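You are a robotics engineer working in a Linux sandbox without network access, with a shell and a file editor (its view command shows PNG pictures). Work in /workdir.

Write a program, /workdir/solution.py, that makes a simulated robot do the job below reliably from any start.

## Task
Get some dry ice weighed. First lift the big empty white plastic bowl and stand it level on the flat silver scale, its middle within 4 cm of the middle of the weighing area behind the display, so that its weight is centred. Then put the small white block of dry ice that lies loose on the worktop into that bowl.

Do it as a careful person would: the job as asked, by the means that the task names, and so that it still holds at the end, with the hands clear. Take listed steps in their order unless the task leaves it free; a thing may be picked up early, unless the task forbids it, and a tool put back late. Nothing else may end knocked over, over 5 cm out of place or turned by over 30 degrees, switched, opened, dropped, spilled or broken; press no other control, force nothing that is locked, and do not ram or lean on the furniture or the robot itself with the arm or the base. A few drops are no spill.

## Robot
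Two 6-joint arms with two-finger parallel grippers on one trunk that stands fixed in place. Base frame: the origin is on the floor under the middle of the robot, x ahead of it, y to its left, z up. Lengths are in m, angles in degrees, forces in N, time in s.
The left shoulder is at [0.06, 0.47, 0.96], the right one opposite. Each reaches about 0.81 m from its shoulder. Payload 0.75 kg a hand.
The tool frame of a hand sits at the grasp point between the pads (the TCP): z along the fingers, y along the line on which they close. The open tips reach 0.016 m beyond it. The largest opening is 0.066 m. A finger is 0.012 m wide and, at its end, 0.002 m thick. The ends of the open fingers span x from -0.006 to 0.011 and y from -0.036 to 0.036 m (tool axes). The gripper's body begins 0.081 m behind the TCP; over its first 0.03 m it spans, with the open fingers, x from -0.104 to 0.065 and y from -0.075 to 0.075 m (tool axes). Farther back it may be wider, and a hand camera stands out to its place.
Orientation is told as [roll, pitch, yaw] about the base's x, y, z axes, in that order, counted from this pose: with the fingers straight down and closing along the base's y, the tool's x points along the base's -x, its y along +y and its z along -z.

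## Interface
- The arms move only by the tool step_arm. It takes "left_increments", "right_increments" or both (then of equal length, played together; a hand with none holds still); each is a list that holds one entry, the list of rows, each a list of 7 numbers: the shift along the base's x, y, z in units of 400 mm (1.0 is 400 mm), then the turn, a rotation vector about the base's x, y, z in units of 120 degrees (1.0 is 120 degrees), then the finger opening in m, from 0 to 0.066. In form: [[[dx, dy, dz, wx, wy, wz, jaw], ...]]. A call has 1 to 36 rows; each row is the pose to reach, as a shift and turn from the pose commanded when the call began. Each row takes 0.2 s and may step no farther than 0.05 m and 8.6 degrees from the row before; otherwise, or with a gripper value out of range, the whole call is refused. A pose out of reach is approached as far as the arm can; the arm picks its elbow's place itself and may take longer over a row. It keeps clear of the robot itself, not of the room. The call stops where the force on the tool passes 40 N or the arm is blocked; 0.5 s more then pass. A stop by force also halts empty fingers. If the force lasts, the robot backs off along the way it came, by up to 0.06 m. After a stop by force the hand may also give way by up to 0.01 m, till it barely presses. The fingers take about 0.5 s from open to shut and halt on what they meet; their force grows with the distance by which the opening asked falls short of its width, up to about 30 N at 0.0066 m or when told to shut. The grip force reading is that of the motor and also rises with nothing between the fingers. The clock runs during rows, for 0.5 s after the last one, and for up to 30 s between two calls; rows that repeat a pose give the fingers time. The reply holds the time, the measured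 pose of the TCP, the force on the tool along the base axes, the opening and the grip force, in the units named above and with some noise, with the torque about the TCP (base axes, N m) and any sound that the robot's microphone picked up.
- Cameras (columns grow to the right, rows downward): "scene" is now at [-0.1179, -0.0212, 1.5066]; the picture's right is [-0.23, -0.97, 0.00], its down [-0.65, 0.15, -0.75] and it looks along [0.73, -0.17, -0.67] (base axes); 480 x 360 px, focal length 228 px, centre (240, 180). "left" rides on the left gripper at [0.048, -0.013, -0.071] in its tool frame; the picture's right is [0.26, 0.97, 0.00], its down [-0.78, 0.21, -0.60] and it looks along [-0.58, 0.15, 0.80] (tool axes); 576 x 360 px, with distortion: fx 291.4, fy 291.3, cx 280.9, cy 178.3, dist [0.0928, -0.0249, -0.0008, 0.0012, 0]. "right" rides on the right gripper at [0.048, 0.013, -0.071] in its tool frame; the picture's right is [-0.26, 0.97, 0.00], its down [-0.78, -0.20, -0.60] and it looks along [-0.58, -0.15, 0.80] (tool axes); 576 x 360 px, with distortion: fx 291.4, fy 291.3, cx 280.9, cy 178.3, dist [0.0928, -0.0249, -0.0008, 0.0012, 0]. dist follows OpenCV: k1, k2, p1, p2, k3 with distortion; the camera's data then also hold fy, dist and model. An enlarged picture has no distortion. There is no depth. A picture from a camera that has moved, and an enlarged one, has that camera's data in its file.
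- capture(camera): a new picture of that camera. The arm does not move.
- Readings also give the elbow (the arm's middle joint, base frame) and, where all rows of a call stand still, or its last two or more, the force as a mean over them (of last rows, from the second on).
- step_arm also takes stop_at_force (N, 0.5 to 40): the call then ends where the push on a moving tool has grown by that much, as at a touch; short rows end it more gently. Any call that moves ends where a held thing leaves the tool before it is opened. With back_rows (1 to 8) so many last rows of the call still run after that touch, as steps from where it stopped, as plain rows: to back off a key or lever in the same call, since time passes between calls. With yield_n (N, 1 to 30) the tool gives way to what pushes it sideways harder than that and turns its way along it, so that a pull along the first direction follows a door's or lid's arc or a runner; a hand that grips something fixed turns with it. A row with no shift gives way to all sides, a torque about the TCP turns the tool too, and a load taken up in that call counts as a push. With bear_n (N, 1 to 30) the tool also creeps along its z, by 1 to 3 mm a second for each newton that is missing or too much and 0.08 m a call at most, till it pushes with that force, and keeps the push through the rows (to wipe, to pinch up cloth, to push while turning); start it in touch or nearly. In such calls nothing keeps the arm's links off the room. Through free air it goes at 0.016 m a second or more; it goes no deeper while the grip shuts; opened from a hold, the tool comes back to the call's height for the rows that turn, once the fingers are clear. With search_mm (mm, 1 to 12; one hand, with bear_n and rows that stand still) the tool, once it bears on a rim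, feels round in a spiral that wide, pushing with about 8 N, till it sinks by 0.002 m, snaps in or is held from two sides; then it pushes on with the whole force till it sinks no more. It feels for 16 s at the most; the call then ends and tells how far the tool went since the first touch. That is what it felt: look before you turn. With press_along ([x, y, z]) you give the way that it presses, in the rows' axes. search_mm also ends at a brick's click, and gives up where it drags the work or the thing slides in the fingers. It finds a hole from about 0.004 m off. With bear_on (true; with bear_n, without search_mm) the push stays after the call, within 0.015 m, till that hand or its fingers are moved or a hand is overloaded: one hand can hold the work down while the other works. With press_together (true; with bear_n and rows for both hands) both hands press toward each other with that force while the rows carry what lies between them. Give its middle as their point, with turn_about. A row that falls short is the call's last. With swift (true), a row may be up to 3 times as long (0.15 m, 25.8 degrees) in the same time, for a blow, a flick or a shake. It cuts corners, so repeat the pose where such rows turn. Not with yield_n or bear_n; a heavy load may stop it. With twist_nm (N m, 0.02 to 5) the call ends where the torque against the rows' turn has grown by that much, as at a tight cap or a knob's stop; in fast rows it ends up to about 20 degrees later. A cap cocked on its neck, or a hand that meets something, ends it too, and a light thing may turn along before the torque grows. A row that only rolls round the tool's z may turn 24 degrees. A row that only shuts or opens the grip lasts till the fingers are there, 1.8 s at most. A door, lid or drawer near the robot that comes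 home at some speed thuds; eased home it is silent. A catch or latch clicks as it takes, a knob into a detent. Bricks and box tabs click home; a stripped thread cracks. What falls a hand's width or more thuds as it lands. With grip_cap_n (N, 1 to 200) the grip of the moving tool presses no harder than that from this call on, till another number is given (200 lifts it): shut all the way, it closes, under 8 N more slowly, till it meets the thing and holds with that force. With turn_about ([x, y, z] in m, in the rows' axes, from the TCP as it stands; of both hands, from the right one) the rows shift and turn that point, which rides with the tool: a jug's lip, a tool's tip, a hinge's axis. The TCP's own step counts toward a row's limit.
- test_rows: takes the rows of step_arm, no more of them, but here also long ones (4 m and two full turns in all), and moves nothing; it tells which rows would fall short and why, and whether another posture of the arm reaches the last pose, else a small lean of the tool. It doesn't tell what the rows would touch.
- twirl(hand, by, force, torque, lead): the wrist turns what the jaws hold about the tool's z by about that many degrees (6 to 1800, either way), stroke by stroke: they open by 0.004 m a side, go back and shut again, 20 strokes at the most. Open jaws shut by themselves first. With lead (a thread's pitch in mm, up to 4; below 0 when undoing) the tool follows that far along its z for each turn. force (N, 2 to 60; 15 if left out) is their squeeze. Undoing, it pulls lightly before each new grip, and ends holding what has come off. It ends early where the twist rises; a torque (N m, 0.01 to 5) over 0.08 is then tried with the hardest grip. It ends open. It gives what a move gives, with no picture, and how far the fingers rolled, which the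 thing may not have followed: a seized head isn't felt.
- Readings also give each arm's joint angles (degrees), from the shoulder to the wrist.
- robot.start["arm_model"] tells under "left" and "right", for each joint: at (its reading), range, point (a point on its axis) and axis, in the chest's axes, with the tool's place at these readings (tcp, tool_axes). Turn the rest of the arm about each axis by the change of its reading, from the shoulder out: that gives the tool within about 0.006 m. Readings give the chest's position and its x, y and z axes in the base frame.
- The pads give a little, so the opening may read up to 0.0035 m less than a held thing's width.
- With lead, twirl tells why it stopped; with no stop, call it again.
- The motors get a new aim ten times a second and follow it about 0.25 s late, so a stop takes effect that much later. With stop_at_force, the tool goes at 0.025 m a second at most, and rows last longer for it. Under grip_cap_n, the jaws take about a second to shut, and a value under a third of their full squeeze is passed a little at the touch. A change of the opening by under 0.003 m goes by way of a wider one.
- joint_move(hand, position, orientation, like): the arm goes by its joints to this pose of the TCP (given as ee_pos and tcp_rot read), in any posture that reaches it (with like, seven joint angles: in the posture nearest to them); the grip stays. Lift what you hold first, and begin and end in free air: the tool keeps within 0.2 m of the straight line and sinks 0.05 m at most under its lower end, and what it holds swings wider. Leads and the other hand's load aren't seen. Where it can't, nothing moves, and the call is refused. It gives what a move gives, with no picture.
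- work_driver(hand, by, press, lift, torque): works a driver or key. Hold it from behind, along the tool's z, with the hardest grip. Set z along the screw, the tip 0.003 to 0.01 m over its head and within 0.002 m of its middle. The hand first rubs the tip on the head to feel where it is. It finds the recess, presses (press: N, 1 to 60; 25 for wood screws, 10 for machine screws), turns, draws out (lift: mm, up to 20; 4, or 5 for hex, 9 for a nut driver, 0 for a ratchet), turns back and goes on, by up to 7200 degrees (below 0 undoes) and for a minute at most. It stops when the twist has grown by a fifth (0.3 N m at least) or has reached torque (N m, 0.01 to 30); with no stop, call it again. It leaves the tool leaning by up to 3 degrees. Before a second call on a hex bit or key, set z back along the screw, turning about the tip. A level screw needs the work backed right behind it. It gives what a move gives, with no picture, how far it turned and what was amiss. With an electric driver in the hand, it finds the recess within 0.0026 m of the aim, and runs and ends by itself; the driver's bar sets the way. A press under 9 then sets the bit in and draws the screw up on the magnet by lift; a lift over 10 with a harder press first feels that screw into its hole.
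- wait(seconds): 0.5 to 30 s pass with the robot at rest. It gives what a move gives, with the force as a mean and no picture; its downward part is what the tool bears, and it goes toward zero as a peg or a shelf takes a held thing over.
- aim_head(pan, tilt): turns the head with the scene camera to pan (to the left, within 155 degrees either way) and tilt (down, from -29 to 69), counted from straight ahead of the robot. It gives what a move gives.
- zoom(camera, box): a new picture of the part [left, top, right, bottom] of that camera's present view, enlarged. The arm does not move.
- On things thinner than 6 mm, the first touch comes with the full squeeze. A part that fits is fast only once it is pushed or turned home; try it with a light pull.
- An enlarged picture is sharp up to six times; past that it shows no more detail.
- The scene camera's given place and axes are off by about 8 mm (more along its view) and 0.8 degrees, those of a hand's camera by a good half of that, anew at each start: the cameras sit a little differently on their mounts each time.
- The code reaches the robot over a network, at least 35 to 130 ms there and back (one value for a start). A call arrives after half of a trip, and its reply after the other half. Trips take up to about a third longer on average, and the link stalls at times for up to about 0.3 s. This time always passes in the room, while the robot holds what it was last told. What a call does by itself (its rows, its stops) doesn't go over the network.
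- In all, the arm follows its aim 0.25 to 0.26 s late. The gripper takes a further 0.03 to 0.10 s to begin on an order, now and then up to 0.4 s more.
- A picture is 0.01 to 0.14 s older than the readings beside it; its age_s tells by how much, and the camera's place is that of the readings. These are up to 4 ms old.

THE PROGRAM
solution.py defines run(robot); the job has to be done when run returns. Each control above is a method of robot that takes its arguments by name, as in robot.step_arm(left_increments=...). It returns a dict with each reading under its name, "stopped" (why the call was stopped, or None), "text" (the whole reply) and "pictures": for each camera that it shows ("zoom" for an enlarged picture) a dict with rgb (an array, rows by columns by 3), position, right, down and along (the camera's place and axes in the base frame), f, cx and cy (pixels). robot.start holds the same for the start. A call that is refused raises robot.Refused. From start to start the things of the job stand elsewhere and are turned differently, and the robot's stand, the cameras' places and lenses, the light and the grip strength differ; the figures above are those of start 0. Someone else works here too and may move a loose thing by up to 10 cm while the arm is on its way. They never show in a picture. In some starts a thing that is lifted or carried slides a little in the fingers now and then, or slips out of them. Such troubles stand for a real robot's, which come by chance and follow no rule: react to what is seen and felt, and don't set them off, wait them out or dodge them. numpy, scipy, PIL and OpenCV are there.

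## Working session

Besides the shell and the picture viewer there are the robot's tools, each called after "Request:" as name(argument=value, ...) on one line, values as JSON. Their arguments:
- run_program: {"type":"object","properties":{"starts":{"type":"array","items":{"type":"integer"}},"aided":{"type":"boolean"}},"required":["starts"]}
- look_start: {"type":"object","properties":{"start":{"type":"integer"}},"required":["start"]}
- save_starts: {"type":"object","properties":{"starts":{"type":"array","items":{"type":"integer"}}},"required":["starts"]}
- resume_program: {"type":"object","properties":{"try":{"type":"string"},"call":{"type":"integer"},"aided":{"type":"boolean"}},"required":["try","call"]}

Start 0 reads:
clock: 0.0
left_ee_pos: [0.3005, 0.4703, 1.1579]
left_tcp_rot: [0.0, 0.3, 0.0]
left_contact_force: [-0.8, -0.4, 0.5]
left_wrist_torque: [0.04, -0.04, 0.01]
left_width: 0.066
left_grasp_force: 0.0
left_joint angles: [-0.1, -19.3, 0.0, 90.9, 0.0, 108.8, -0.1]
left_elbow: [0.0171, 0.47, 1.2638]
right_ee_pos: [0.2589, -0.1304, 1.1557]
right_tcp_rot: [-0.5, 0.2, -0.1]
right_contact_force: [-0.6, -1.0, -1.2]
right_wrist_torque: [0.11, 0.02, -0.01]
right_width: 0.066
right_grasp_force: 0.0
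right_joint angles: [59.6, 11.4, 0.0, 56.4, 0.0, 112.8, 59.7]
right_elbow: [0.1188, -0.369, 1.2396]
chest position: [0.0002, 0.0001, 0.9599]
chest axes: [[1.0, 0.0, 0.0], [0.0, 1.0, 0.0], [0.0, 0.0, 1.0]]
head pan, tilt: [-13.4, 41.8]
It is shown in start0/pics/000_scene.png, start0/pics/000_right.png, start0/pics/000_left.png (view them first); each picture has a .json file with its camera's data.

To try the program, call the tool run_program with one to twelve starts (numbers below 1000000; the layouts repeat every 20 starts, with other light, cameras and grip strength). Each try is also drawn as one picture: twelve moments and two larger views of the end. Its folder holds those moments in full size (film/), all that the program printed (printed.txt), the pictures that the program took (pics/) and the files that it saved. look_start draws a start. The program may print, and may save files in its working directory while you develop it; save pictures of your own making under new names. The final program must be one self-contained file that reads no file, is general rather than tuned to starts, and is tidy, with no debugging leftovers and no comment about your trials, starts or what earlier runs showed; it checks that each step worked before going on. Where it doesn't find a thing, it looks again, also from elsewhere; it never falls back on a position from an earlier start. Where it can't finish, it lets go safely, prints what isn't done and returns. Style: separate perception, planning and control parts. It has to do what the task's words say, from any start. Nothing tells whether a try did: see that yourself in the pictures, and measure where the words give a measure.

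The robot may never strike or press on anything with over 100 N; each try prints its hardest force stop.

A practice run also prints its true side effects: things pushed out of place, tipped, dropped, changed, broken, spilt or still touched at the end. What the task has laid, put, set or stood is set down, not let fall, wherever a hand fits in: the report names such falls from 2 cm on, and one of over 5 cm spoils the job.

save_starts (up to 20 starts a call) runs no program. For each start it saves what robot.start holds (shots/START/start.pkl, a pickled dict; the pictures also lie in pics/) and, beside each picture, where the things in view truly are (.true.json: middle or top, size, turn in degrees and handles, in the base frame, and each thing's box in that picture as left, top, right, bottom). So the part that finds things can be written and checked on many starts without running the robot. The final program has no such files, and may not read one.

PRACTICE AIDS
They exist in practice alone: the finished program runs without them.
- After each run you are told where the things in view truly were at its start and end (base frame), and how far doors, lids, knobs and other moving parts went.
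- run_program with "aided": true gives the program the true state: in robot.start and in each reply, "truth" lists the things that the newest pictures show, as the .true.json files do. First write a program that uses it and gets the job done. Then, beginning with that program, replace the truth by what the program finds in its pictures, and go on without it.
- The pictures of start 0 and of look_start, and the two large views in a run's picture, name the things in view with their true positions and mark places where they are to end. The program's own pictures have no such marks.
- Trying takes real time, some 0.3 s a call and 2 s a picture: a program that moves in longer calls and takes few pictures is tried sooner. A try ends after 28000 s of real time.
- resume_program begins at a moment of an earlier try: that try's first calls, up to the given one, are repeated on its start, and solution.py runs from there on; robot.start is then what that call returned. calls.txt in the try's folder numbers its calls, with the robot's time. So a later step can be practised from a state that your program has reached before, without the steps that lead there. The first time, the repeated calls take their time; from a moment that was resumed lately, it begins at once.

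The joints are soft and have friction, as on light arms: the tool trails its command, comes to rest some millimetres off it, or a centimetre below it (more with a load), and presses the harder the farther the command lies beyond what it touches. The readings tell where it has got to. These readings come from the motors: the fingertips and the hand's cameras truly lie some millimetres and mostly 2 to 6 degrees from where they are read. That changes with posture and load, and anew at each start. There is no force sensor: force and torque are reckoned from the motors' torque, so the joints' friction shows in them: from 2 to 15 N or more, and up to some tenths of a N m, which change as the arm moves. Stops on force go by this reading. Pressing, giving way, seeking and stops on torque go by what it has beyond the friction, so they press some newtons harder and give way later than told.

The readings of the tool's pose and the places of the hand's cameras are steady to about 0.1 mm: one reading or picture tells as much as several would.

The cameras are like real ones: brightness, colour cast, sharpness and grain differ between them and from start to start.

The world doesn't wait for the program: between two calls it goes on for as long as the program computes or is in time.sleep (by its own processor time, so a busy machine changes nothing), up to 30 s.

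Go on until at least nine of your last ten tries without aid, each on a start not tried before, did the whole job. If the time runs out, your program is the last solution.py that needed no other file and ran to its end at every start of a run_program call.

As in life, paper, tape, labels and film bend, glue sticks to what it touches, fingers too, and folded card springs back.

```bash
cd /workdir; ls -laR . | head -50; cat start0/pics/*.json; nproc; free -g; python3 -c "import cv2, scipy, numpy, sys; print(cv2.__version__, scipy.__version__, numpy.__version__, sys.version)"; pip list 2>/dev/null
```

```text
.:
total 16
drwxr-xr-x  4 agent agent 4096 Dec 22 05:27 .
drwxr-xr-x 22 root  root  4096 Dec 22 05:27 ..
drwxr-xr-x  2 agent agent 4096 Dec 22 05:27 pics
drwxr-xr-x  3 agent agent 4096 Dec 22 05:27 start0

./pics:
total 8
drwxr-xr-x 2 agent agent 4096 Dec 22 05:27 .
drwxr-xr-x 4 agent agent 4096 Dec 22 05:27 ..

./start0:
total 12
drwxr-xr-x 3 agent agent 4096 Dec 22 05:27 .
drwxr-xr-x 4 agent agent 4096 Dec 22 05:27 ..
drwxr-xr-x 2 agent agent 4096 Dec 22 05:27 pics

./start0/pics:
total 784
drwxr-xr-x 2 agent agent   4096 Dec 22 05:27 .
drwxr-xr-x 3 agent agent   4096 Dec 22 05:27 ..
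-rw-r--r-- 1 agent agent    272 Jan  1  1970 000_left.json
-rw-r--r-- 1 agent agent 237495 Jan  1  1970 000_left.png
-rw-r--r-- 1 agent agent    278 Jan  1  1970 000_right.json
-rw-r--r-- 1 agent agent 271807 Jan  1  1970 000_right.png
-rw-r--r-- 1 agent agent    201 Jan  1  1970 000_scene.json
-rw-r--r-- 1 agent agent 266413 Jan  1  1970 000_scene.png
{"position": [0.252, 0.4576, 1.23], "right": [-0.2549, 0.967, 0.0013], "down": [0.779, 0.2045, 0.5927], "along": [0.5729, 0.1521, -0.8054], "f": 291.4, "cx": 280.9, "cy": 178.3, "fy": 291.3, "dist": [0.0928, -0.0249, -0.0008, 0.0012, 0], "model": "radial", "age_s": 0.051}{"position": [0.2112, -0.1174, 1.2276], "right": [0.2579, 0.9662, -0.0092], "down": [0.7779, -0.202, 0.595], "along": [0.5731, -0.1606, -0.8037], "f": 291.4, "cx": 280.9, "cy": 178.3, "fy": 291.3, "dist": [0.0928, -0.0249, -0.0008, 0.0012, 0], "model": "radial", "age_s": 0.051}{"position": [-0.1179, -0.0212, 1.5066], "right": [-0.2314, -0.9729, 0.0], "down": [-0.6483, 0.1542, -0.7456], "along": [0.7253, -0.1725, -0.6664], "f": 228.1, "cx": 240.0, "cy": 180.0, "age_s": 0.035}2
               total        used        free      shared  buff/cache   available
Mem:               3           0           3           0           0           3
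Swap:              0           0           0
4.12.0 1.16.1 2.3.5 3.13.15 (main, Aug  5 2026, 12:25:43) [GCC 15.3.0]
```

View /workdir/start0/pics/000_scene.png

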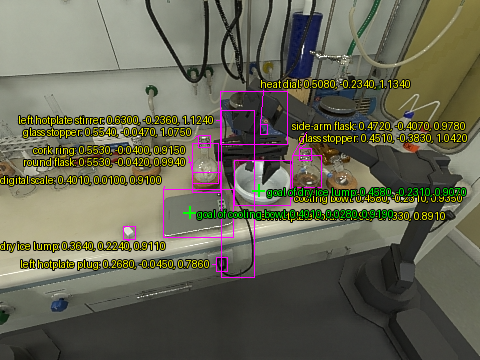

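View /workdir/start0/pics/000_right.png

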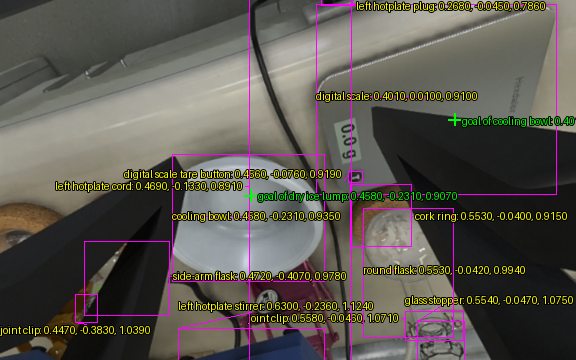

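View /workdir/start0/pics/000_left.png

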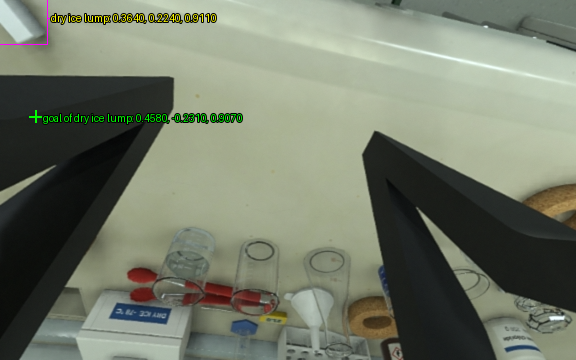

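Request:
save_starts(starts=[0,1,2,3,4,5,6,7,8,9,10,11,12,13,14,15,16,17,18,19])

```text
shots/0: start.pkl, pics/000_scene.true.json, pics/000_right.true.json, pics/000_left.true.json
shots/1: start.pkl, pics/000_scene.true.json, pics/000_right.true.json, pics/000_left.true.json
shots/2: start.pkl, pics/000_scene.true.json, pics/000_right.true.json, pics/000_left.true.json
shots/3: start.pkl, pics/000_scene.true.json, pics/000_right.true.json, pics/000_left.true.json
shots/4: start.pkl, pics/000_scene.true.json, pics/000_right.true.json, pics/000_left.true.json
shots/5: start.pkl, pics/000_scene.true.json, pics/000_right.true.json, pics/000_left.true.json
shots/6: start.pkl, pics/000_scene.true.json, pics/000_right.true.json, pics/000_left.true.json
shots/7: start.pkl, pics/000_scene.true.json, pics/000_right.true.json, pics/000_left.true.json
shots/8: start.pkl, pics/000_scene.true.json, pics/000_right.true.json, pics/000_left.true.json
shots/9: start.pkl, pics/000_scene.true.json, pics/000_right.true.json, pics/000_left.true.json
shots/10: start.pkl, pics/000_scene.true.json, pics/000_right.true.json, pics/000_left.true.json
shots/11: start.pkl, pics/000_scene.true.json, pics/000_right.true.json, pics/000_left.true.json
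shots/12: start.pkl, pics/000_scene.true.json, pics/000_right.true.json, pics/000_left.true.json
shots/13: start.pkl, pics/000_scene.true.json, pics/000_right.true.json, pics/000_left.true.json
shots/14: start.pkl, pics/000_scene.true.json, pics/000_right.true.json, pics/000_left.true.json
shots/15: start.pkl, pics/000_scene.true.json, pics/000_right.true.json, pics/000_left.true.json
shots/16: start.pkl, pics/000_scene.true.json, pics/000_right.true.json, pics/000_left.true.json
shots/17: start.pkl, pics/000_scene.true.json, pics/000_right.true.json, pics/000_left.true.json
shots/18: start.pkl, pics/000_scene.true.json, pics/000_right.true.json, pics/000_left.true.json
shots/19: start.pkl, pics/000_scene.true.json, pics/000_right.true.json, pics/000_left.true.json
```

```bash
cd /workdir; ls -R shots/0; cat shots/0/pics/000_scene.true.json; echo; python3 -c "
import pickle, numpy as np
s=pickle.load(open('shots/0/start.pkl','rb'))
for k,v in s.items():
    if k=='pictures':
        for c,p in v.items():
            print(c,{kk:(vv.shape if hasattr(vv,'shape') and vv.ndim>1 else vv) for kk,vv in p.items()})
    else: print(k,repr(v))
"
```

```text
shots/0:
pics
start.pkl

shots/0/pics:
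000_left.json
000_left.png
000_left.true.json
000_right.json
000_right.png
000_right.true.json
000_scene.json
000_scene.png
000_scene.true.json
{"time_s": 0.0, "things": [{"name": "cooling bowl", "centre": [0.458, -0.231, 0.935], "size": [0.207, 0.207, 0.07], "yaw": -90.0, "tilt": 0, "foot_top_z": [0.9, 0.97], "box": [234, 160, 290, 205]}, {"name": "digital scale pan", "top": [0.401, 0.028, 0.919], "size": [0.146, 0.14], "yaw": 0.0}, {"name": "dry ice lump", "centre": [0.364, 0.224, 0.911], "size": [0.036, 0.021, 0.021], "yaw": 33.0, "tilt": 0, "foot_top_z": [0.9, 0.921], "box": [123, 226, 135, 239]}, {"name": "heat dial", "centre": [0.508, -0.234, 1.134], "handles": [[0.507, -0.234, 1.137]], "moves": "turns", "axis": [0.36, 0.05, -0.93], "pivot": [0.511, -0.233, 1.126], "now": 0.0, "shut_open": [0.0, 270.0], "box": [260, 124, 267, 134]}, {"name": "digital scale", "centre": [0.401, 0.01, 0.91], "size": [0.17, 0.22, 0.018], "yaw": 0.0, "tilt": 1, "foot_top_z": [0.9, 0.921], "box": [163, 189, 233, 237]}, {"name": "digital scale tare button", "centre": [0.456, -0.076, 0.919], "handles": [[0.456, -0.076, 0.921]], "moves": "slides", "axis": [-0.02, 0.0, -1.0], "now": -0.0, "shut_open": [0.0, 0.002]}, {"name": "glass stopper", "centre": [0.554, -0.047, 1.075], "size": [0.04, 0.04, 0.051], "yaw": 110.0, "tilt": 4, "foot_top_z": [1.048, 1.102], "box": [198, 135, 210, 147]}, {"name": "joint clip", "centre": [0.558, -0.046, 1.071], "size": [0.062, 0.032, 0.014], "yaw": 110.0, "tilt": 4, "foot_top_z": [1.062, 1.081]}, {"name": "left hotplate cord", "centre": [0.469, -0.133, 0.891], "corners": [[0.793, -0.151, 1.078], [0.257, -0.044, 0.751], [0.255, -0.151, 0.772], [0.787, -0.157, 1.092]], "top_z": 1.1, "box": [221, 110, 254, 277]}, {"name": "glass stopper", "centre": [0.451, -0.383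, 1.042], "size": [0.04, 0.04, 0.051], "yaw": -102.0, "tilt": 19, "foot_top_z": [1.011, 1.073], "box": [299, 148, 311, 160]}, {"name": "joint clip", "centre": [0.447, -0.383, 1.039], "size": [0.062, 0.032, 0.014], "yaw": -102.0, "tilt": 19, "foot_top_z": [1.022, 1.056]}, {"name": "round flask", "centre": [0.553, -0.042, 0.994], "size": [0.098, 0.098, 0.158], "yaw": 110.0, "tilt": 4, "foot_top_z": [0.911, 1.078], "box": [192, 143, 218, 183]}, {"name": "left hotplate plug", "centre": [0.268, -0.045, 0.786], "size": [0.036, 0.052, 0.051], "yaw": -90.0, "tilt": 90, "foot_top_z": [0.76, 0.812], "box": [216, 257, 227, 271]}, {"name": "cork ring", "centre": [0.553, -0.04, 0.915], "size": [0.11, 0.11, 0.03], "yaw": -90.0, "tilt": 0, "foot_top_z": [0.9, 0.93], "box": [192, 172, 220, 192]}, {"name": "left hotplate stirrer", "centre": [0.63, -0.236, 1.124], "size": [0.17, 0.285, 0.102], "yaw": -83.0, "tilt": 0, "foot_top_z": [1.073, 1.175], "box": [220, 91, 287, 144]}, {"name": "side-arm flask", "centre": [0.472, -0.407, 0.978], "size": [0.089, 0.139, 0.13], "yaw": -102.0, "tilt": 19, "foot_top_z": [0.9, 1.055], "box": [292, 155, 321, 187]}]}
stopped None
text 'clock: 0.0\nleft_ee_pos: [0.3005, 0.4703, 1.1579]\nleft_tcp_rot: [0.0, 0.3, 0.0]\nleft_contact_force: [-0.8, -0.4, 0.5]\nleft_wrist_torque: [0.04, -0.04, 0.01]\nleft_width: 0.066\nleft_grasp_force: 0.0\nleft_joint angles: [-0.1, -19.3, 0.0, 90.9, 0.0, 108.8, -0.1]\nleft_elbow: [0.0171, 0.47, 1.2638]\nright_ee_pos: [0.2589, -0.1304, 1.1557]\nright_tcp_rot: [-0.5, 0.2, -0.1]\nright_contact_force: [-0.6, -1.0, -1.2]\nright_wrist_torque: [0.11, 0.02, -0.01]\nright_width: 0.066\nright_grasp_force: 0.0\nright_joint angles: [59.6, 11.4, 0.0, 56.4, 0.0, 112.8, 59.7]\nright_elbow: [0.1188, -0.369, 1.2396]\nchest position: [0.0002, 0.0001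, 0.9599]\nchest axes: [[1.0, 0.0, 0.0], [0.0, 1.0, 0.0], [0.0, 0.0, 1.0]]\nhead pan, tilt: [-13.4, 41.8]'
clock 0.0
left_ee_pos [0.3005, 0.4703, 1.1579]
left_tcp_rot [0.0, 0.3, 0.0]
left_contact_force [-0.8, -0.4, 0.5]
left_wrist_torque [0.04, -0.04, 0.01]
left_width 0.066
left_grasp_force 0.0
left_joint angles [-0.1, -19.3, 0.0, 90.9, 0.0, 108.8, -0.1]
left_elbow [0.0171, 0.47, 1.2638]
right_ee_pos [0.2589, -0.1304, 1.1557]
right_tcp_rot [-0.5, 0.2, -0.1]
right_contact_force [-0.6, -1.0, -1.2]
right_wrist_torque [0.11, 0.02, -0.01]
right_width 0.066
right_grasp_force 0.0
right_joint angles [59.6, 11.4, 0.0, 56.4, 0.0, 112.8, 59.7]
right_elbow [0.1188, -0.369, 1.2396]
chest position [0.0002, 0.0001, 0.9599]
chest axes [[1.0, 0.0, 0.0], [0.0, 1.0, 0.0], [0.0, 0.0, 1.0]]
head pan, tilt [-13.4, 41.8]
scene {'position': array([-0.1179, -0.0212,  1.5066]), 'right': array([-0.2314, -0.9729,  0.    ]), 'down': array([-0.6483,  0.1542, -0.7456]), 'along': array([ 0.7253, -0.1725, -0.6664]), 'f': 228.1, 'cx': 240.0, 'cy': 180.0, 'age_s': 0.035, 'rgb': (360, 480, 3)}
right {'position': array([ 0.2112, -0.1174,  1.2276]), 'right': array([ 0.2579,  0.9662, -0.0092]), 'down': array([ 0.7779, -0.202 ,  0.595 ]), 'along': array([ 0.5731, -0.1606, -0.8037]), 'f': 291.4, 'cx': 280.9, 'cy': 178.3, 'fy': 291.3, 'dist': array([ 0.0928, -0.0249, -0.0008,  0.0012,  0.    ]), 'model': 'radial', 'age_s': 0.051, 'rgb': (360, 576, 3)}
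left {'position': array([0.252 , 0.4576, 1.23  ]), 'right': array([-0.2549,  0.967 ,  0.0013]), 'down': array([0.779 , 0.2045, 0.5927]), 'along': array([ 0.5729,  0.1521, -0.8054]), 'f': 291.4, 'cx': 280.9, 'cy': 178.3, 'fy': 291.3, 'dist': array([ 0.0928, -0.0249, -0.0008,  0.0012,  0.    ]), 'model': 'radial', 'age_s': 0.051, 'rgb': (360, 576, 3)}
arm_model {'left': {'at': [-0.09, -19.3, 0.0, 90.87, 0.03, 108.78, -0.12], 'range': [[-175.0, 175.0], [-104.0, 70.0], [0.0, 0.0], [2.0, 178.0], [-175.0, 175.0], [-105.0, 126.0], [-175.0, 175.0]], 'point': [[0.06, 0.47, -0.0481], [0.06, 0.47, 0.0], [0.06, 0.47, 0.0], [0.0171, 0.4699, 0.3028], [0.2068, 0.4702, 0.366], [0.3017, 0.4704, 0.3977], [0.301, 0.4703, 0.2929]], 'axis': [[0.0, 0.0, -1.0], [-0.0016, 1.0, 0.0], [0.0, 0.0, 0.0], [-0.0016, 1.0, 0.0], [-0.9487, -0.0015, -0.3161], [-0.0014, 1.0, -0.0005], [0.0061, 0.0005, 1.0]], 'slides': [False, False, False, False, False, False, False], 'tcp': [0.3005, 0.4703, 0.1979], 'tool_axes': [[-1.0, -0.0001, 0.0053], [-0.0001, 1.0, -0.0005], [-0.0053, -0.0005, -1.0]]}, 'right': {'at': [59.64, 11.44, 0.0, 56.36, 0.0, 112.79, 59.65], 'range': [[-175.0, 175.0], [-104.0, 70.0], [0.0, 0.0], [2.0, 178.0], [-175.0, 175.0], [-105.0, 126.0], [-175.0, 175.0]], 'point': [[0.06, -0.47, -0.048], [0.06, -0.47, 0.0], [0.06, -0.47, 0.0], [0.1196, -0.3683, 0.2822], [0.2132, -0.2086, 0.3578], [0.26, -0.1287, 0.3956], [0.2594, -0.1296, 0.2909]], 'axis': [[0.0, 0.0, 1.0], [-0.8628, 0.5055, 0.0], [0.0, 0.0, 0.0], [-0.8628, 0.5055, 0.0], [0.468, 0.7988, 0.378], [-0.8628, 0.5055, 0.0], [-0.0051, -0.0088, -0.9999]], 'slides': [False, False, False, False, False, False, False], 'tcp': [0.259, -0.1304, 0.1959], 'tool_axes': [[-1.0, 0.0011, 0.0043], [0.001, 1.0, -0.0088], [-0.0043, -0.0088, -1.0]]}}
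```

```bash
cd /workdir; mkdir -p dev view; cat > dev/mont.py <<'E'
import pickle, numpy as np, cv2, json
for g in range(5):
    ims=[]
    for i in range(g*4,g*4+4):
        s=pickle.load(open(f'shots/{i}/start.pkl','rb'))
        im=cv2.resize(s['pictures']['scene']['rgb'][:,:,::-1],None,fx=2,fy=2,interpolation=cv2.INTER_CUBIC)
        cv2.putText(im,str(i),(10,30),0,1,(0,0,255),2)
        ims.append(im)
    cv2.imwrite(f'view/scenes{g}.jpg',np.vstack([np.hstack(ims[:2]),np.hstack(ims[2:])]),[1,90])
for i in range(20):
    s=pickle.load(open(f'shots/{i}/start.pkl','rb'))
    T={}
    for c in ['scene','left','right']:
        for t in json.load(open(f'shots/{i}/pics/000_{c}.true.json'))['things']:
            T[t['name']]=t
    print(i,'L',s['left_ee_pos'],'R',s['right_ee_pos'],s['head pan, tilt'],s['pictures']['scene']['position'],s['pictures']['scene']['f'], s['chest position'])
    for n in ['cooling bowl','digital scale','digital scale pan','dry ice lump']:
        t=T.get(n,{})
        print('    ',n,t.get('centre',t.get('top')),t.get('size'),t.get('yaw'),t.get('tilt'))
    print('    ',[ (n,T[n]['centre']) for n in T if n not in ['cooling bowl','digital scale','digital scale pan','dry ice lump','heat dial','glass stopper','joint clip','digital scale tare button','left hotplate cord','left hotplate plug']])
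E
python3 dev/mont.py
```

```text
0 L [0.3005, 0.4703, 1.1579] R [0.2589, -0.1304, 1.1557] [-13.4, 41.8] [-0.1179 -0.0212  1.5066] 228.1 [0.0002, 0.0001, 0.9599]
     cooling bowl [0.458, -0.231, 0.935] [0.207, 0.207, 0.07] -90.0 0
     digital scale [0.401, 0.01, 0.91] [0.17, 0.22, 0.018] 0.0 1
     digital scale pan [0.401, 0.028, 0.919] [0.146, 0.14] 0.0 None
     dry ice lump [0.364, 0.224, 0.911] [0.036, 0.021, 0.021] 33.0 0
     [('round flask', [0.553, -0.042, 0.994]), ('cork ring', [0.553, -0.04, 0.915]), ('left hotplate stirrer', [0.63, -0.236, 1.124]), ('side-arm flask', [0.472, -0.407, 0.978])]
1 L [0.2757, 0.0911, 1.1556] R [0.307, -0.1771, 1.156] [-13.4, 49.2] [-0.1248 -0.0196  1.4953] 188.6 [-0.0001, -0.0001, 0.96]
     cooling bowl [0.458, -0.231, 0.935] [0.207, 0.207, 0.07] -90.0 0
     digital scale [0.401, 0.01, 0.91] [0.17, 0.22, 0.018] 0.0 1
     digital scale pan [0.401, 0.028, 0.919] [0.146, 0.14] 0.0 None
     dry ice lump [0.544, 0.219, 0.911] [0.036, 0.021, 0.021] -113.0 0
     [('hotplate power switch', [0.578, -0.155, 1.101]), ('round flask', [0.553, -0.042, 0.994]), ('left hotplate stirrer', [0.63, -0.236, 1.124]), ('side-arm flask', [0.472, -0.407, 0.978]), ('pink jack knob', [0.606, -0.238, 0.991]), ('jack crossbar', [0.617, -0.236, 0.991])]
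2 L [0.2703, 0.1067, 1.1553] R [0.2758, -0.09, 1.1562] [2.4, 50.4] [-0.1238  0.0035  1.4935] 187.3 [-0.0001, 0.0002, 0.9601]
     cooling bowl [0.408, -0.181, 0.935] [0.207, 0.207, 0.07] -90.0 0
     digital scale [0.351, 0.06, 0.91] [0.17, 0.22, 0.018] 0.0 1
     digital scale pan [0.351, 0.078, 0.919] [0.146, 0.14] 0.0 None
     dry ice lump [0.389, 0.285, 0.911] [0.036, 0.021, 0.021] -111.0 0
     [('hotplate power switch', [0.528, -0.104, 1.101]), ('round flask', [0.503, 0.008, 0.994]), ('left hotplate stirrer', [0.58, -0.186, 1.124]), ('pink jack knob', [0.556, -0.187, 0.991]), ('jack crossbar', [0.567, -0.186, 0.991])]
3 L [0.2671, 0.1141, 1.1559] R [0.2612, -0.125, 1.1564] [-3.0, 53.6] [-0.1274 -0.0041  1.489 ] 190.5 [-0.0002, 0.0, 0.96]
     cooling bowl [0.408, -0.181, 0.935] [0.207, 0.207, 0.07] -90.0 0
     digital scale [0.351, 0.06, 0.91] [0.17, 0.22, 0.018] 0.0 1
     digital scale pan [0.351, 0.078, 0.919] [0.146, 0.14] 0.0 None
     dry ice lump [0.503, 0.296, 0.911] [0.036, 0.021, 0.021] -29.0 0
     [('round flask', [0.503, 0.008, 0.994]), ('left hotplate stirrer', [0.58, -0.186, 1.124]), ('side-arm flask', [0.422, -0.357, 0.978]), ('pink jack knob', [0.556, -0.188, 0.991]), ('cork ring', [0.393, -0.361, 0.915]), ('jack crossbar', [0.567, -0.186, 0.991])]
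4 L [0.3004, 0.4698, 1.1581] R [0.2746, -0.2244, 1.1563] [0.1, 51.2] [-1.2450e-01  2.0000e-04  1.4924e+00] 228.0 [0.0, -0.0001, 0.9599]
     cooling bowl [0.458, -0.281, 0.935] [0.207, 0.207, 0.07] -90.0 0
     digital scale [0.401, -0.04, 0.91] [0.17, 0.22, 0.018] 0.0 1
     digital scale pan [0.401, -0.022, 0.919] [0.146, 0.14] 0.0 None
     dry ice lump [0.432, 0.177, 0.911] [0.036, 0.021, 0.021] 50.0 0
     [('side-arm flask', [0.472, -0.457, 0.978]), ('round flask', [0.553, -0.092, 0.994]), ('left hotplate stirrer', [0.63, -0.286, 1.124]), ('pink jack knob', [0.606, -0.287, 0.991]), ('cork ring', [0.443, -0.46, 0.915]), ('jack crossbar', [0.617, -0.286, 0.991])]
5 L [0.3005, 0.4698, 1.1584] R [0.2692, -0.1091, 1.1557] [-6.2, 44.4] [-0.1183 -0.0096  1.5026] 183.4 [-0.0001, 0.0002, 0.9598]
     cooling bowl [0.508, -0.231, 0.935] [0.207, 0.207, 0.07] -90.0 0
     digital scale [0.451, 0.01, 0.91] [0.17, 0.22, 0.018] 0.0 1
     digital scale pan [0.451, 0.028, 0.919] [0.146, 0.14] 0.0 None
     dry ice lump [0.585, 0.273, 0.911] [0.036, 0.021, 0.021] 76.0 0
     [('round flask', [0.603, -0.042, 0.994]), ('nitrogen valve', [0.307, 0.46, 0.752]), ('cork ring', [0.603, -0.04, 0.915]), ('side-arm flask', [0.522, -0.407, 0.978]), ('water valve', [0.307, 0.62, 0.752]), ('left hotplate stirrer', [0.68, -0.236, 1.124])]
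6 L [0.28, 0.0791, 1.155] R [0.2947, -0.1968, 1.1566] [-5.4, 52.8] [-0.1267 -0.0075  1.4901] 224.1 [-0.0001, 0.0, 0.9599]
     cooling bowl [0.508, -0.281, 0.935] [0.207, 0.207, 0.07] -90.0 0
     digital scale [0.451, -0.04, 0.91] [0.17, 0.22, 0.018] 0.0 1
     digital scale pan [0.451, -0.022, 0.919] [0.146, 0.14] 0.0 None
     dry ice lump [0.499, 0.215, 0.911] [0.036, 0.021, 0.021] 17.0 0
     [('round flask', [0.603, -0.092, 0.994]), ('side-arm flask', [0.522, -0.457, 0.978]), ('left hotplate stirrer', [0.68, -0.286, 1.124]), ('cork ring', [0.493, -0.46, 0.915]), ('pink jack knob', [0.656, -0.287, 0.991])]
7 L [0.2998, 0.4704, 1.1578] R [0.2984, -0.1918, 1.1568] [0.4, 47.8] [-1.2100e-01  5.0000e-04  1.4974e+00] 230.7 [0.0001, -0.0002, 0.96]
     cooling bowl [0.508, -0.281, 0.935] [0.207, 0.207, 0.07] -90.0 0
     digital scale [0.451, -0.04, 0.91] [0.17, 0.22, 0.018] 0.0 1
     digital scale pan [0.451, -0.022, 0.919] [0.146, 0.14] 0.0 None
     dry ice lump [0.491, 0.205, 0.911] [0.036, 0.021, 0.021] 78.0 0
     [('stir dial', [0.566, -0.351, 1.134]), ('round flask', [0.603, -0.092, 0.994]), ('side-arm flask', [0.522, -0.457, 0.978]), ('left hotplate stirrer', [0.68, -0.286, 1.124]), ('cork ring', [0.603, -0.09, 0.915])]
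8 L [0.3008, 0.4702, 1.188] R [0.2657, -0.2347, 1.1915] [-15.6, 50.4] [-0.1267 -0.0223  1.4936] 192.2 [-0.0001, 0.0, 0.9599]
     cooling bowl [0.408, -0.281, 0.935] [0.207, 0.207, 0.07] -90.0 0
     digital scale [0.351, -0.04, 0.91] [0.17, 0.22, 0.018] 0.0 1
     digital scale pan [0.351, -0.022, 0.919] [0.146, 0.14] 0.0 None
     dry ice lump [0.474, 0.05, 0.911] [0.036, 0.021, 0.021] -103.0 0
     [('stir dial', [0.466, -0.351, 1.134]), ('hotplate power switch', [0.528, -0.204, 1.101]), ('left hotplate stirrer', [0.58, -0.286, 1.124]), ('side-arm flask', [0.422, -0.457, 0.978]), ('round flask', [0.503, -0.092, 0.994]), ('pink jack knob', [0.556, -0.287, 0.991]), ('jack crossbar', [0.567, -0.286, 0.991])]
9 L [0.2749, 0.0948, 1.156] R [0.2989, -0.1912, 1.1565] [2.3, 46.9] [-0.1202  0.0035  1.4987] 242.2 [-0.0001, 0.0, 0.9601]
     cooling bowl [0.458, -0.231, 0.935] [0.207, 0.207, 0.07] -90.0 0
     digital scale [0.401, 0.01, 0.91] [0.17, 0.22, 0.018] 0.0 1
     digital scale pan [0.401, 0.028, 0.919] [0.146, 0.14] 0.0 None
     dry ice lump [0.475, 0.251, 0.911] [0.036, 0.021, 0.021] 165.0 0
     [('side-arm flask', [0.472, -0.407, 0.978]), ('left hotplate stirrer', [0.63, -0.236, 1.124]), ('round flask', [0.553, -0.042, 0.994]), ('pink jack knob', [0.606, -0.237, 0.991]), ('cork ring', [0.443, -0.41, 0.915]), ('jack crossbar', [0.617, -0.236, 0.991])]
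10 L [0.3007, 0.4697, 1.1587] R [0.2947, -0.1967, 1.1563] [-8.3, 36.7] [-0.1125 -0.0138  1.515 ] 209.7 [0.0, -0.0, 0.9599]
     cooling bowl [0.508, -0.231, 0.935] [0.207, 0.207, 0.07] -90.0 0
     digital scale [0.451, 0.01, 0.91] [0.17, 0.22, 0.018] 0.0 1
     digital scale pan [0.451, 0.028, 0.919] [0.146, 0.14] 0.0 None
     dry ice lump [0.587, 0.101, 0.911] [0.036, 0.021, 0.021] 99.0 0
     [('side-arm flask', [0.522, -0.407, 0.978]), ('cork ring', [0.493, -0.411, 0.915]), ('round flask', [0.603, -0.042, 0.994]), ('left hotplate stirrer', [0.68, -0.236, 1.124])]
11 L [0.2577, 0.1343, 1.1561] R [0.279, -0.0796, 1.1555] [5.1, 36.2] [-0.1115  0.0085  1.5158] 183.3 [-0.0, -0.0, 0.96]
     cooling bowl [0.408, -0.081, 0.935] [0.207, 0.207, 0.07] -90.0 0
     digital scale [0.351, 0.16, 0.91] [0.17, 0.22, 0.018] 0.0 1
     digital scale pan [0.351, 0.178, 0.919] [0.146, 0.14] 0.0 None
     dry ice lump [0.493, 0.289, 0.911] [0.036, 0.021, 0.021] -14.0 0
     [('stir dial', [0.466, -0.151, 1.134]), ('hotplate power switch', [0.528, -0.005, 1.101]), ('side-arm flask', [0.422, -0.257, 0.978]), ('left hotplate stirrer', [0.58, -0.086, 1.124]), ('round flask', [0.503, 0.108, 0.994])]
12 L [0.3005, 0.4701, 1.1582] R [0.2973, -0.2947, 1.1574] [-11.4, 45.4] [-0.1204 -0.0174  1.501 ] 234.4 [-0.0, 0.0, 0.9599]
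     cooling bowl [0.408, -0.281, 0.935] [0.207, 0.207, 0.07] -90.0 0
     digital scale None None None None
     digital scale pan [0.351, -0.022, 0.919] [0.146, 0.14] 0.0 None
     dry ice lump [0.383, 0.112, 0.911] [0.036, 0.021, 0.021] 84.0 0
     [('stir dial', [0.466, -0.351, 1.134]), ('side-arm flask', [0.422, -0.457, 0.978]), ('left hotplate stirrer', [0.58, -0.286, 1.124]), ('pink jack knob', [0.556, -0.288, 0.991]), ('cork ring', [0.393, -0.461, 0.915]), ('jack crossbar', [0.567, -0.286, 0.991])]
13 L [0.3004, 0.4701, 1.1577] R [0.3101, -0.1728, 1.1566] [-8.9, 42.0] [-0.1167 -0.0141  1.5064] 240.9 [0.0, 0.0001, 0.9598]
     cooling bowl [0.458, -0.231, 0.935] [0.207, 0.207, 0.07] -90.0 0
     digital scale [0.401, 0.01, 0.91] [0.17, 0.22, 0.018] 0.0 1
     digital scale pan [0.401, 0.028, 0.919] [0.146, 0.14] 0.0 None
     dry ice lump [0.482, 0.265, 0.911] [0.036, 0.021, 0.021] -118.0 0
     [('left hotplate stirrer', [0.63, -0.236, 1.124]), ('round flask', [0.553, -0.042, 0.994]), ('side-arm flask', [0.472, -0.407, 0.978]), ('pink jack knob', [0.606, -0.238, 0.991]), ('jack crossbar', [0.617, -0.236, 0.991]), ('cork ring', [0.443, -0.411, 0.915])]
14 L [0.2732, 0.0993, 1.155] R [0.2862, -0.2095, 1.1565] [-7.7, 36.9] [-0.1125 -0.0128  1.5147] 212.5 [-0.0001, 0.0002, 0.9601]
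     cooling bowl [0.458, -0.231, 0.935] [0.207, 0.207, 0.07] -90.0 0
     digital scale [0.401, 0.01, 0.91] [0.17, 0.22, 0.018] 0.0 1
     digital scale pan [0.401, 0.028, 0.919] [0.146, 0.14] 0.0 None
     dry ice lump [0.371, 0.184, 0.911] [0.036, 0.021, 0.021] -123.0 0
     [('side-arm flask', [0.472, -0.407, 0.978]), ('left hotplate stirrer', [0.63, -0.236, 1.124]), ('cork ring', [0.443, -0.411, 0.915]), ('round flask', [0.553, -0.042, 0.994]), ('pink jack knob', [0.606, -0.238, 0.991]), ('jack crossbar', [0.617, -0.236, 0.991])]
15 L [0.2812, 0.0741, 1.1549] R [0.2609, -0.1273, 1.156] [-9.4, 56.3] [-0.1316 -0.0124  1.4852] 218.1 [0.0, 0.0001, 0.96]
     cooling bowl [0.408, -0.231, 0.935] [0.207, 0.207, 0.07] -90.0 0
     digital scale [0.351, 0.01, 0.91] [0.17, 0.22, 0.018] 0.0 1
     digital scale pan [0.351, 0.028, 0.919] [0.146, 0.14] 0.0 None
     dry ice lump [0.396, 0.238, 0.911] [0.036, 0.021, 0.021] 163.0 0
     [('stir dial', [0.466, -0.301, 1.134]), ('round flask', [0.503, -0.042, 0.994]), ('left hotplate stirrer', [0.58, -0.236, 1.124]), ('cork ring', [0.503, -0.04, 0.915]), ('pink jack knob', [0.556, -0.238, 0.991])]
16 L [0.3006, 0.4702, 1.1867] R [0.2745, -0.2242, 1.1898] [0.3, 36.1] [-1.111e-01  5.000e-04  1.516e+00] 191.0 [0.0, 0.0, 0.9601]
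     cooling bowl [0.408, -0.281, 0.935] [0.207, 0.207, 0.07] -90.0 0
     digital scale [0.351, -0.04, 0.91] [0.17, 0.22, 0.018] 0.0 1
     digital scale pan [0.351, -0.022, 0.919] [0.146, 0.14] 0.0 None
     dry ice lump [0.332, 0.112, 0.911] [0.036, 0.021, 0.021] -108.0 0
     [('stir dial', [0.466, -0.351, 1.134]), ('hotplate power switch', [0.528, -0.204, 1.101]), ('left hotplate stirrer', [0.58, -0.286, 1.124]), ('round flask', [0.503, -0.092, 0.994]), ('pink jack knob', [0.556, -0.287, 0.991])]
17 L [0.3005, 0.4696, 1.158] R [0.3004, -0.1882, 1.1568] [-12.1, 49.1] [-0.1242 -0.0177  1.4954] 183.7 [-0.0002, -0.0002, 0.9601]
     cooling bowl [0.458, -0.281, 0.935] [0.207, 0.207, 0.07] -90.0 0
     digital scale [0.401, -0.04, 0.91] [0.17, 0.22, 0.018] 0.0 1
     digital scale pan [0.401, -0.022, 0.919] [0.146, 0.14] 0.0 None
     dry ice lump [0.372, 0.263, 0.911] [0.036, 0.021, 0.021] -103.0 0
     [('stir dial', [0.516, -0.351, 1.134]), ('hotplate power switch', [0.578, -0.205, 1.101]), ('round flask', [0.553, -0.092, 0.994]), ('left hotplate stirrer', [0.63, -0.286, 1.124]), ('cork ring', [0.553, -0.09, 0.915])]
18 L [0.3004, 0.4698, 1.1583] R [0.2606, -0.1275, 1.1559] [1.4, 41.8] [-0.1154  0.0023  1.5066] 232.4 [-0.0001, 0.0001, 0.9601]
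     cooling bowl [0.508, -0.231, 0.935] [0.207, 0.207, 0.07] -90.0 0
     digital scale [0.451, 0.01, 0.91] [0.17, 0.22, 0.018] 0.0 1
     digital scale pan [0.451, 0.028, 0.919] [0.146, 0.14] 0.0 None
     dry ice lump [0.498, 0.298, 0.911] [0.036, 0.021, 0.021] -113.0 0
     [('round flask', [0.603, -0.042, 0.994]), ('nitrogen valve', [0.307, 0.46, 0.752]), ('side-arm flask', [0.522, -0.407, 0.978]), ('cork ring', [0.603, -0.04, 0.915]), ('water valve', [0.307, 0.62, 0.752])]
19 L [0.3001, 0.4702, 1.158] R [0.2703, -0.2291, 1.1571] [-14.0, 48.3] [-0.124  -0.0207  1.4967] 201.2 [-0.0001, -0.0001, 0.96]
     cooling bowl [0.458, -0.281, 0.935] [0.207, 0.207, 0.07] -90.0 0
     digital scale [0.401, -0.04, 0.91] [0.17, 0.22, 0.018] 0.0 1
     digital scale pan [0.401, -0.022, 0.919] [0.146, 0.14] 0.0 None
     dry ice lump [0.45, 0.187, 0.911] [0.036, 0.021, 0.021] -31.0 0
     [('side-arm flask', [0.472, -0.457, 0.978]), ('round flask', [0.553, -0.092, 0.994]), ('left hotplate stirrer', [0.63, -0.286, 1.124]), ('cork ring', [0.443, -0.46, 0.915]), ('pink jack knob', [0.606, -0.287, 0.991]), ('jack crossbar', [0.617, -0.286, 0.991])]
```

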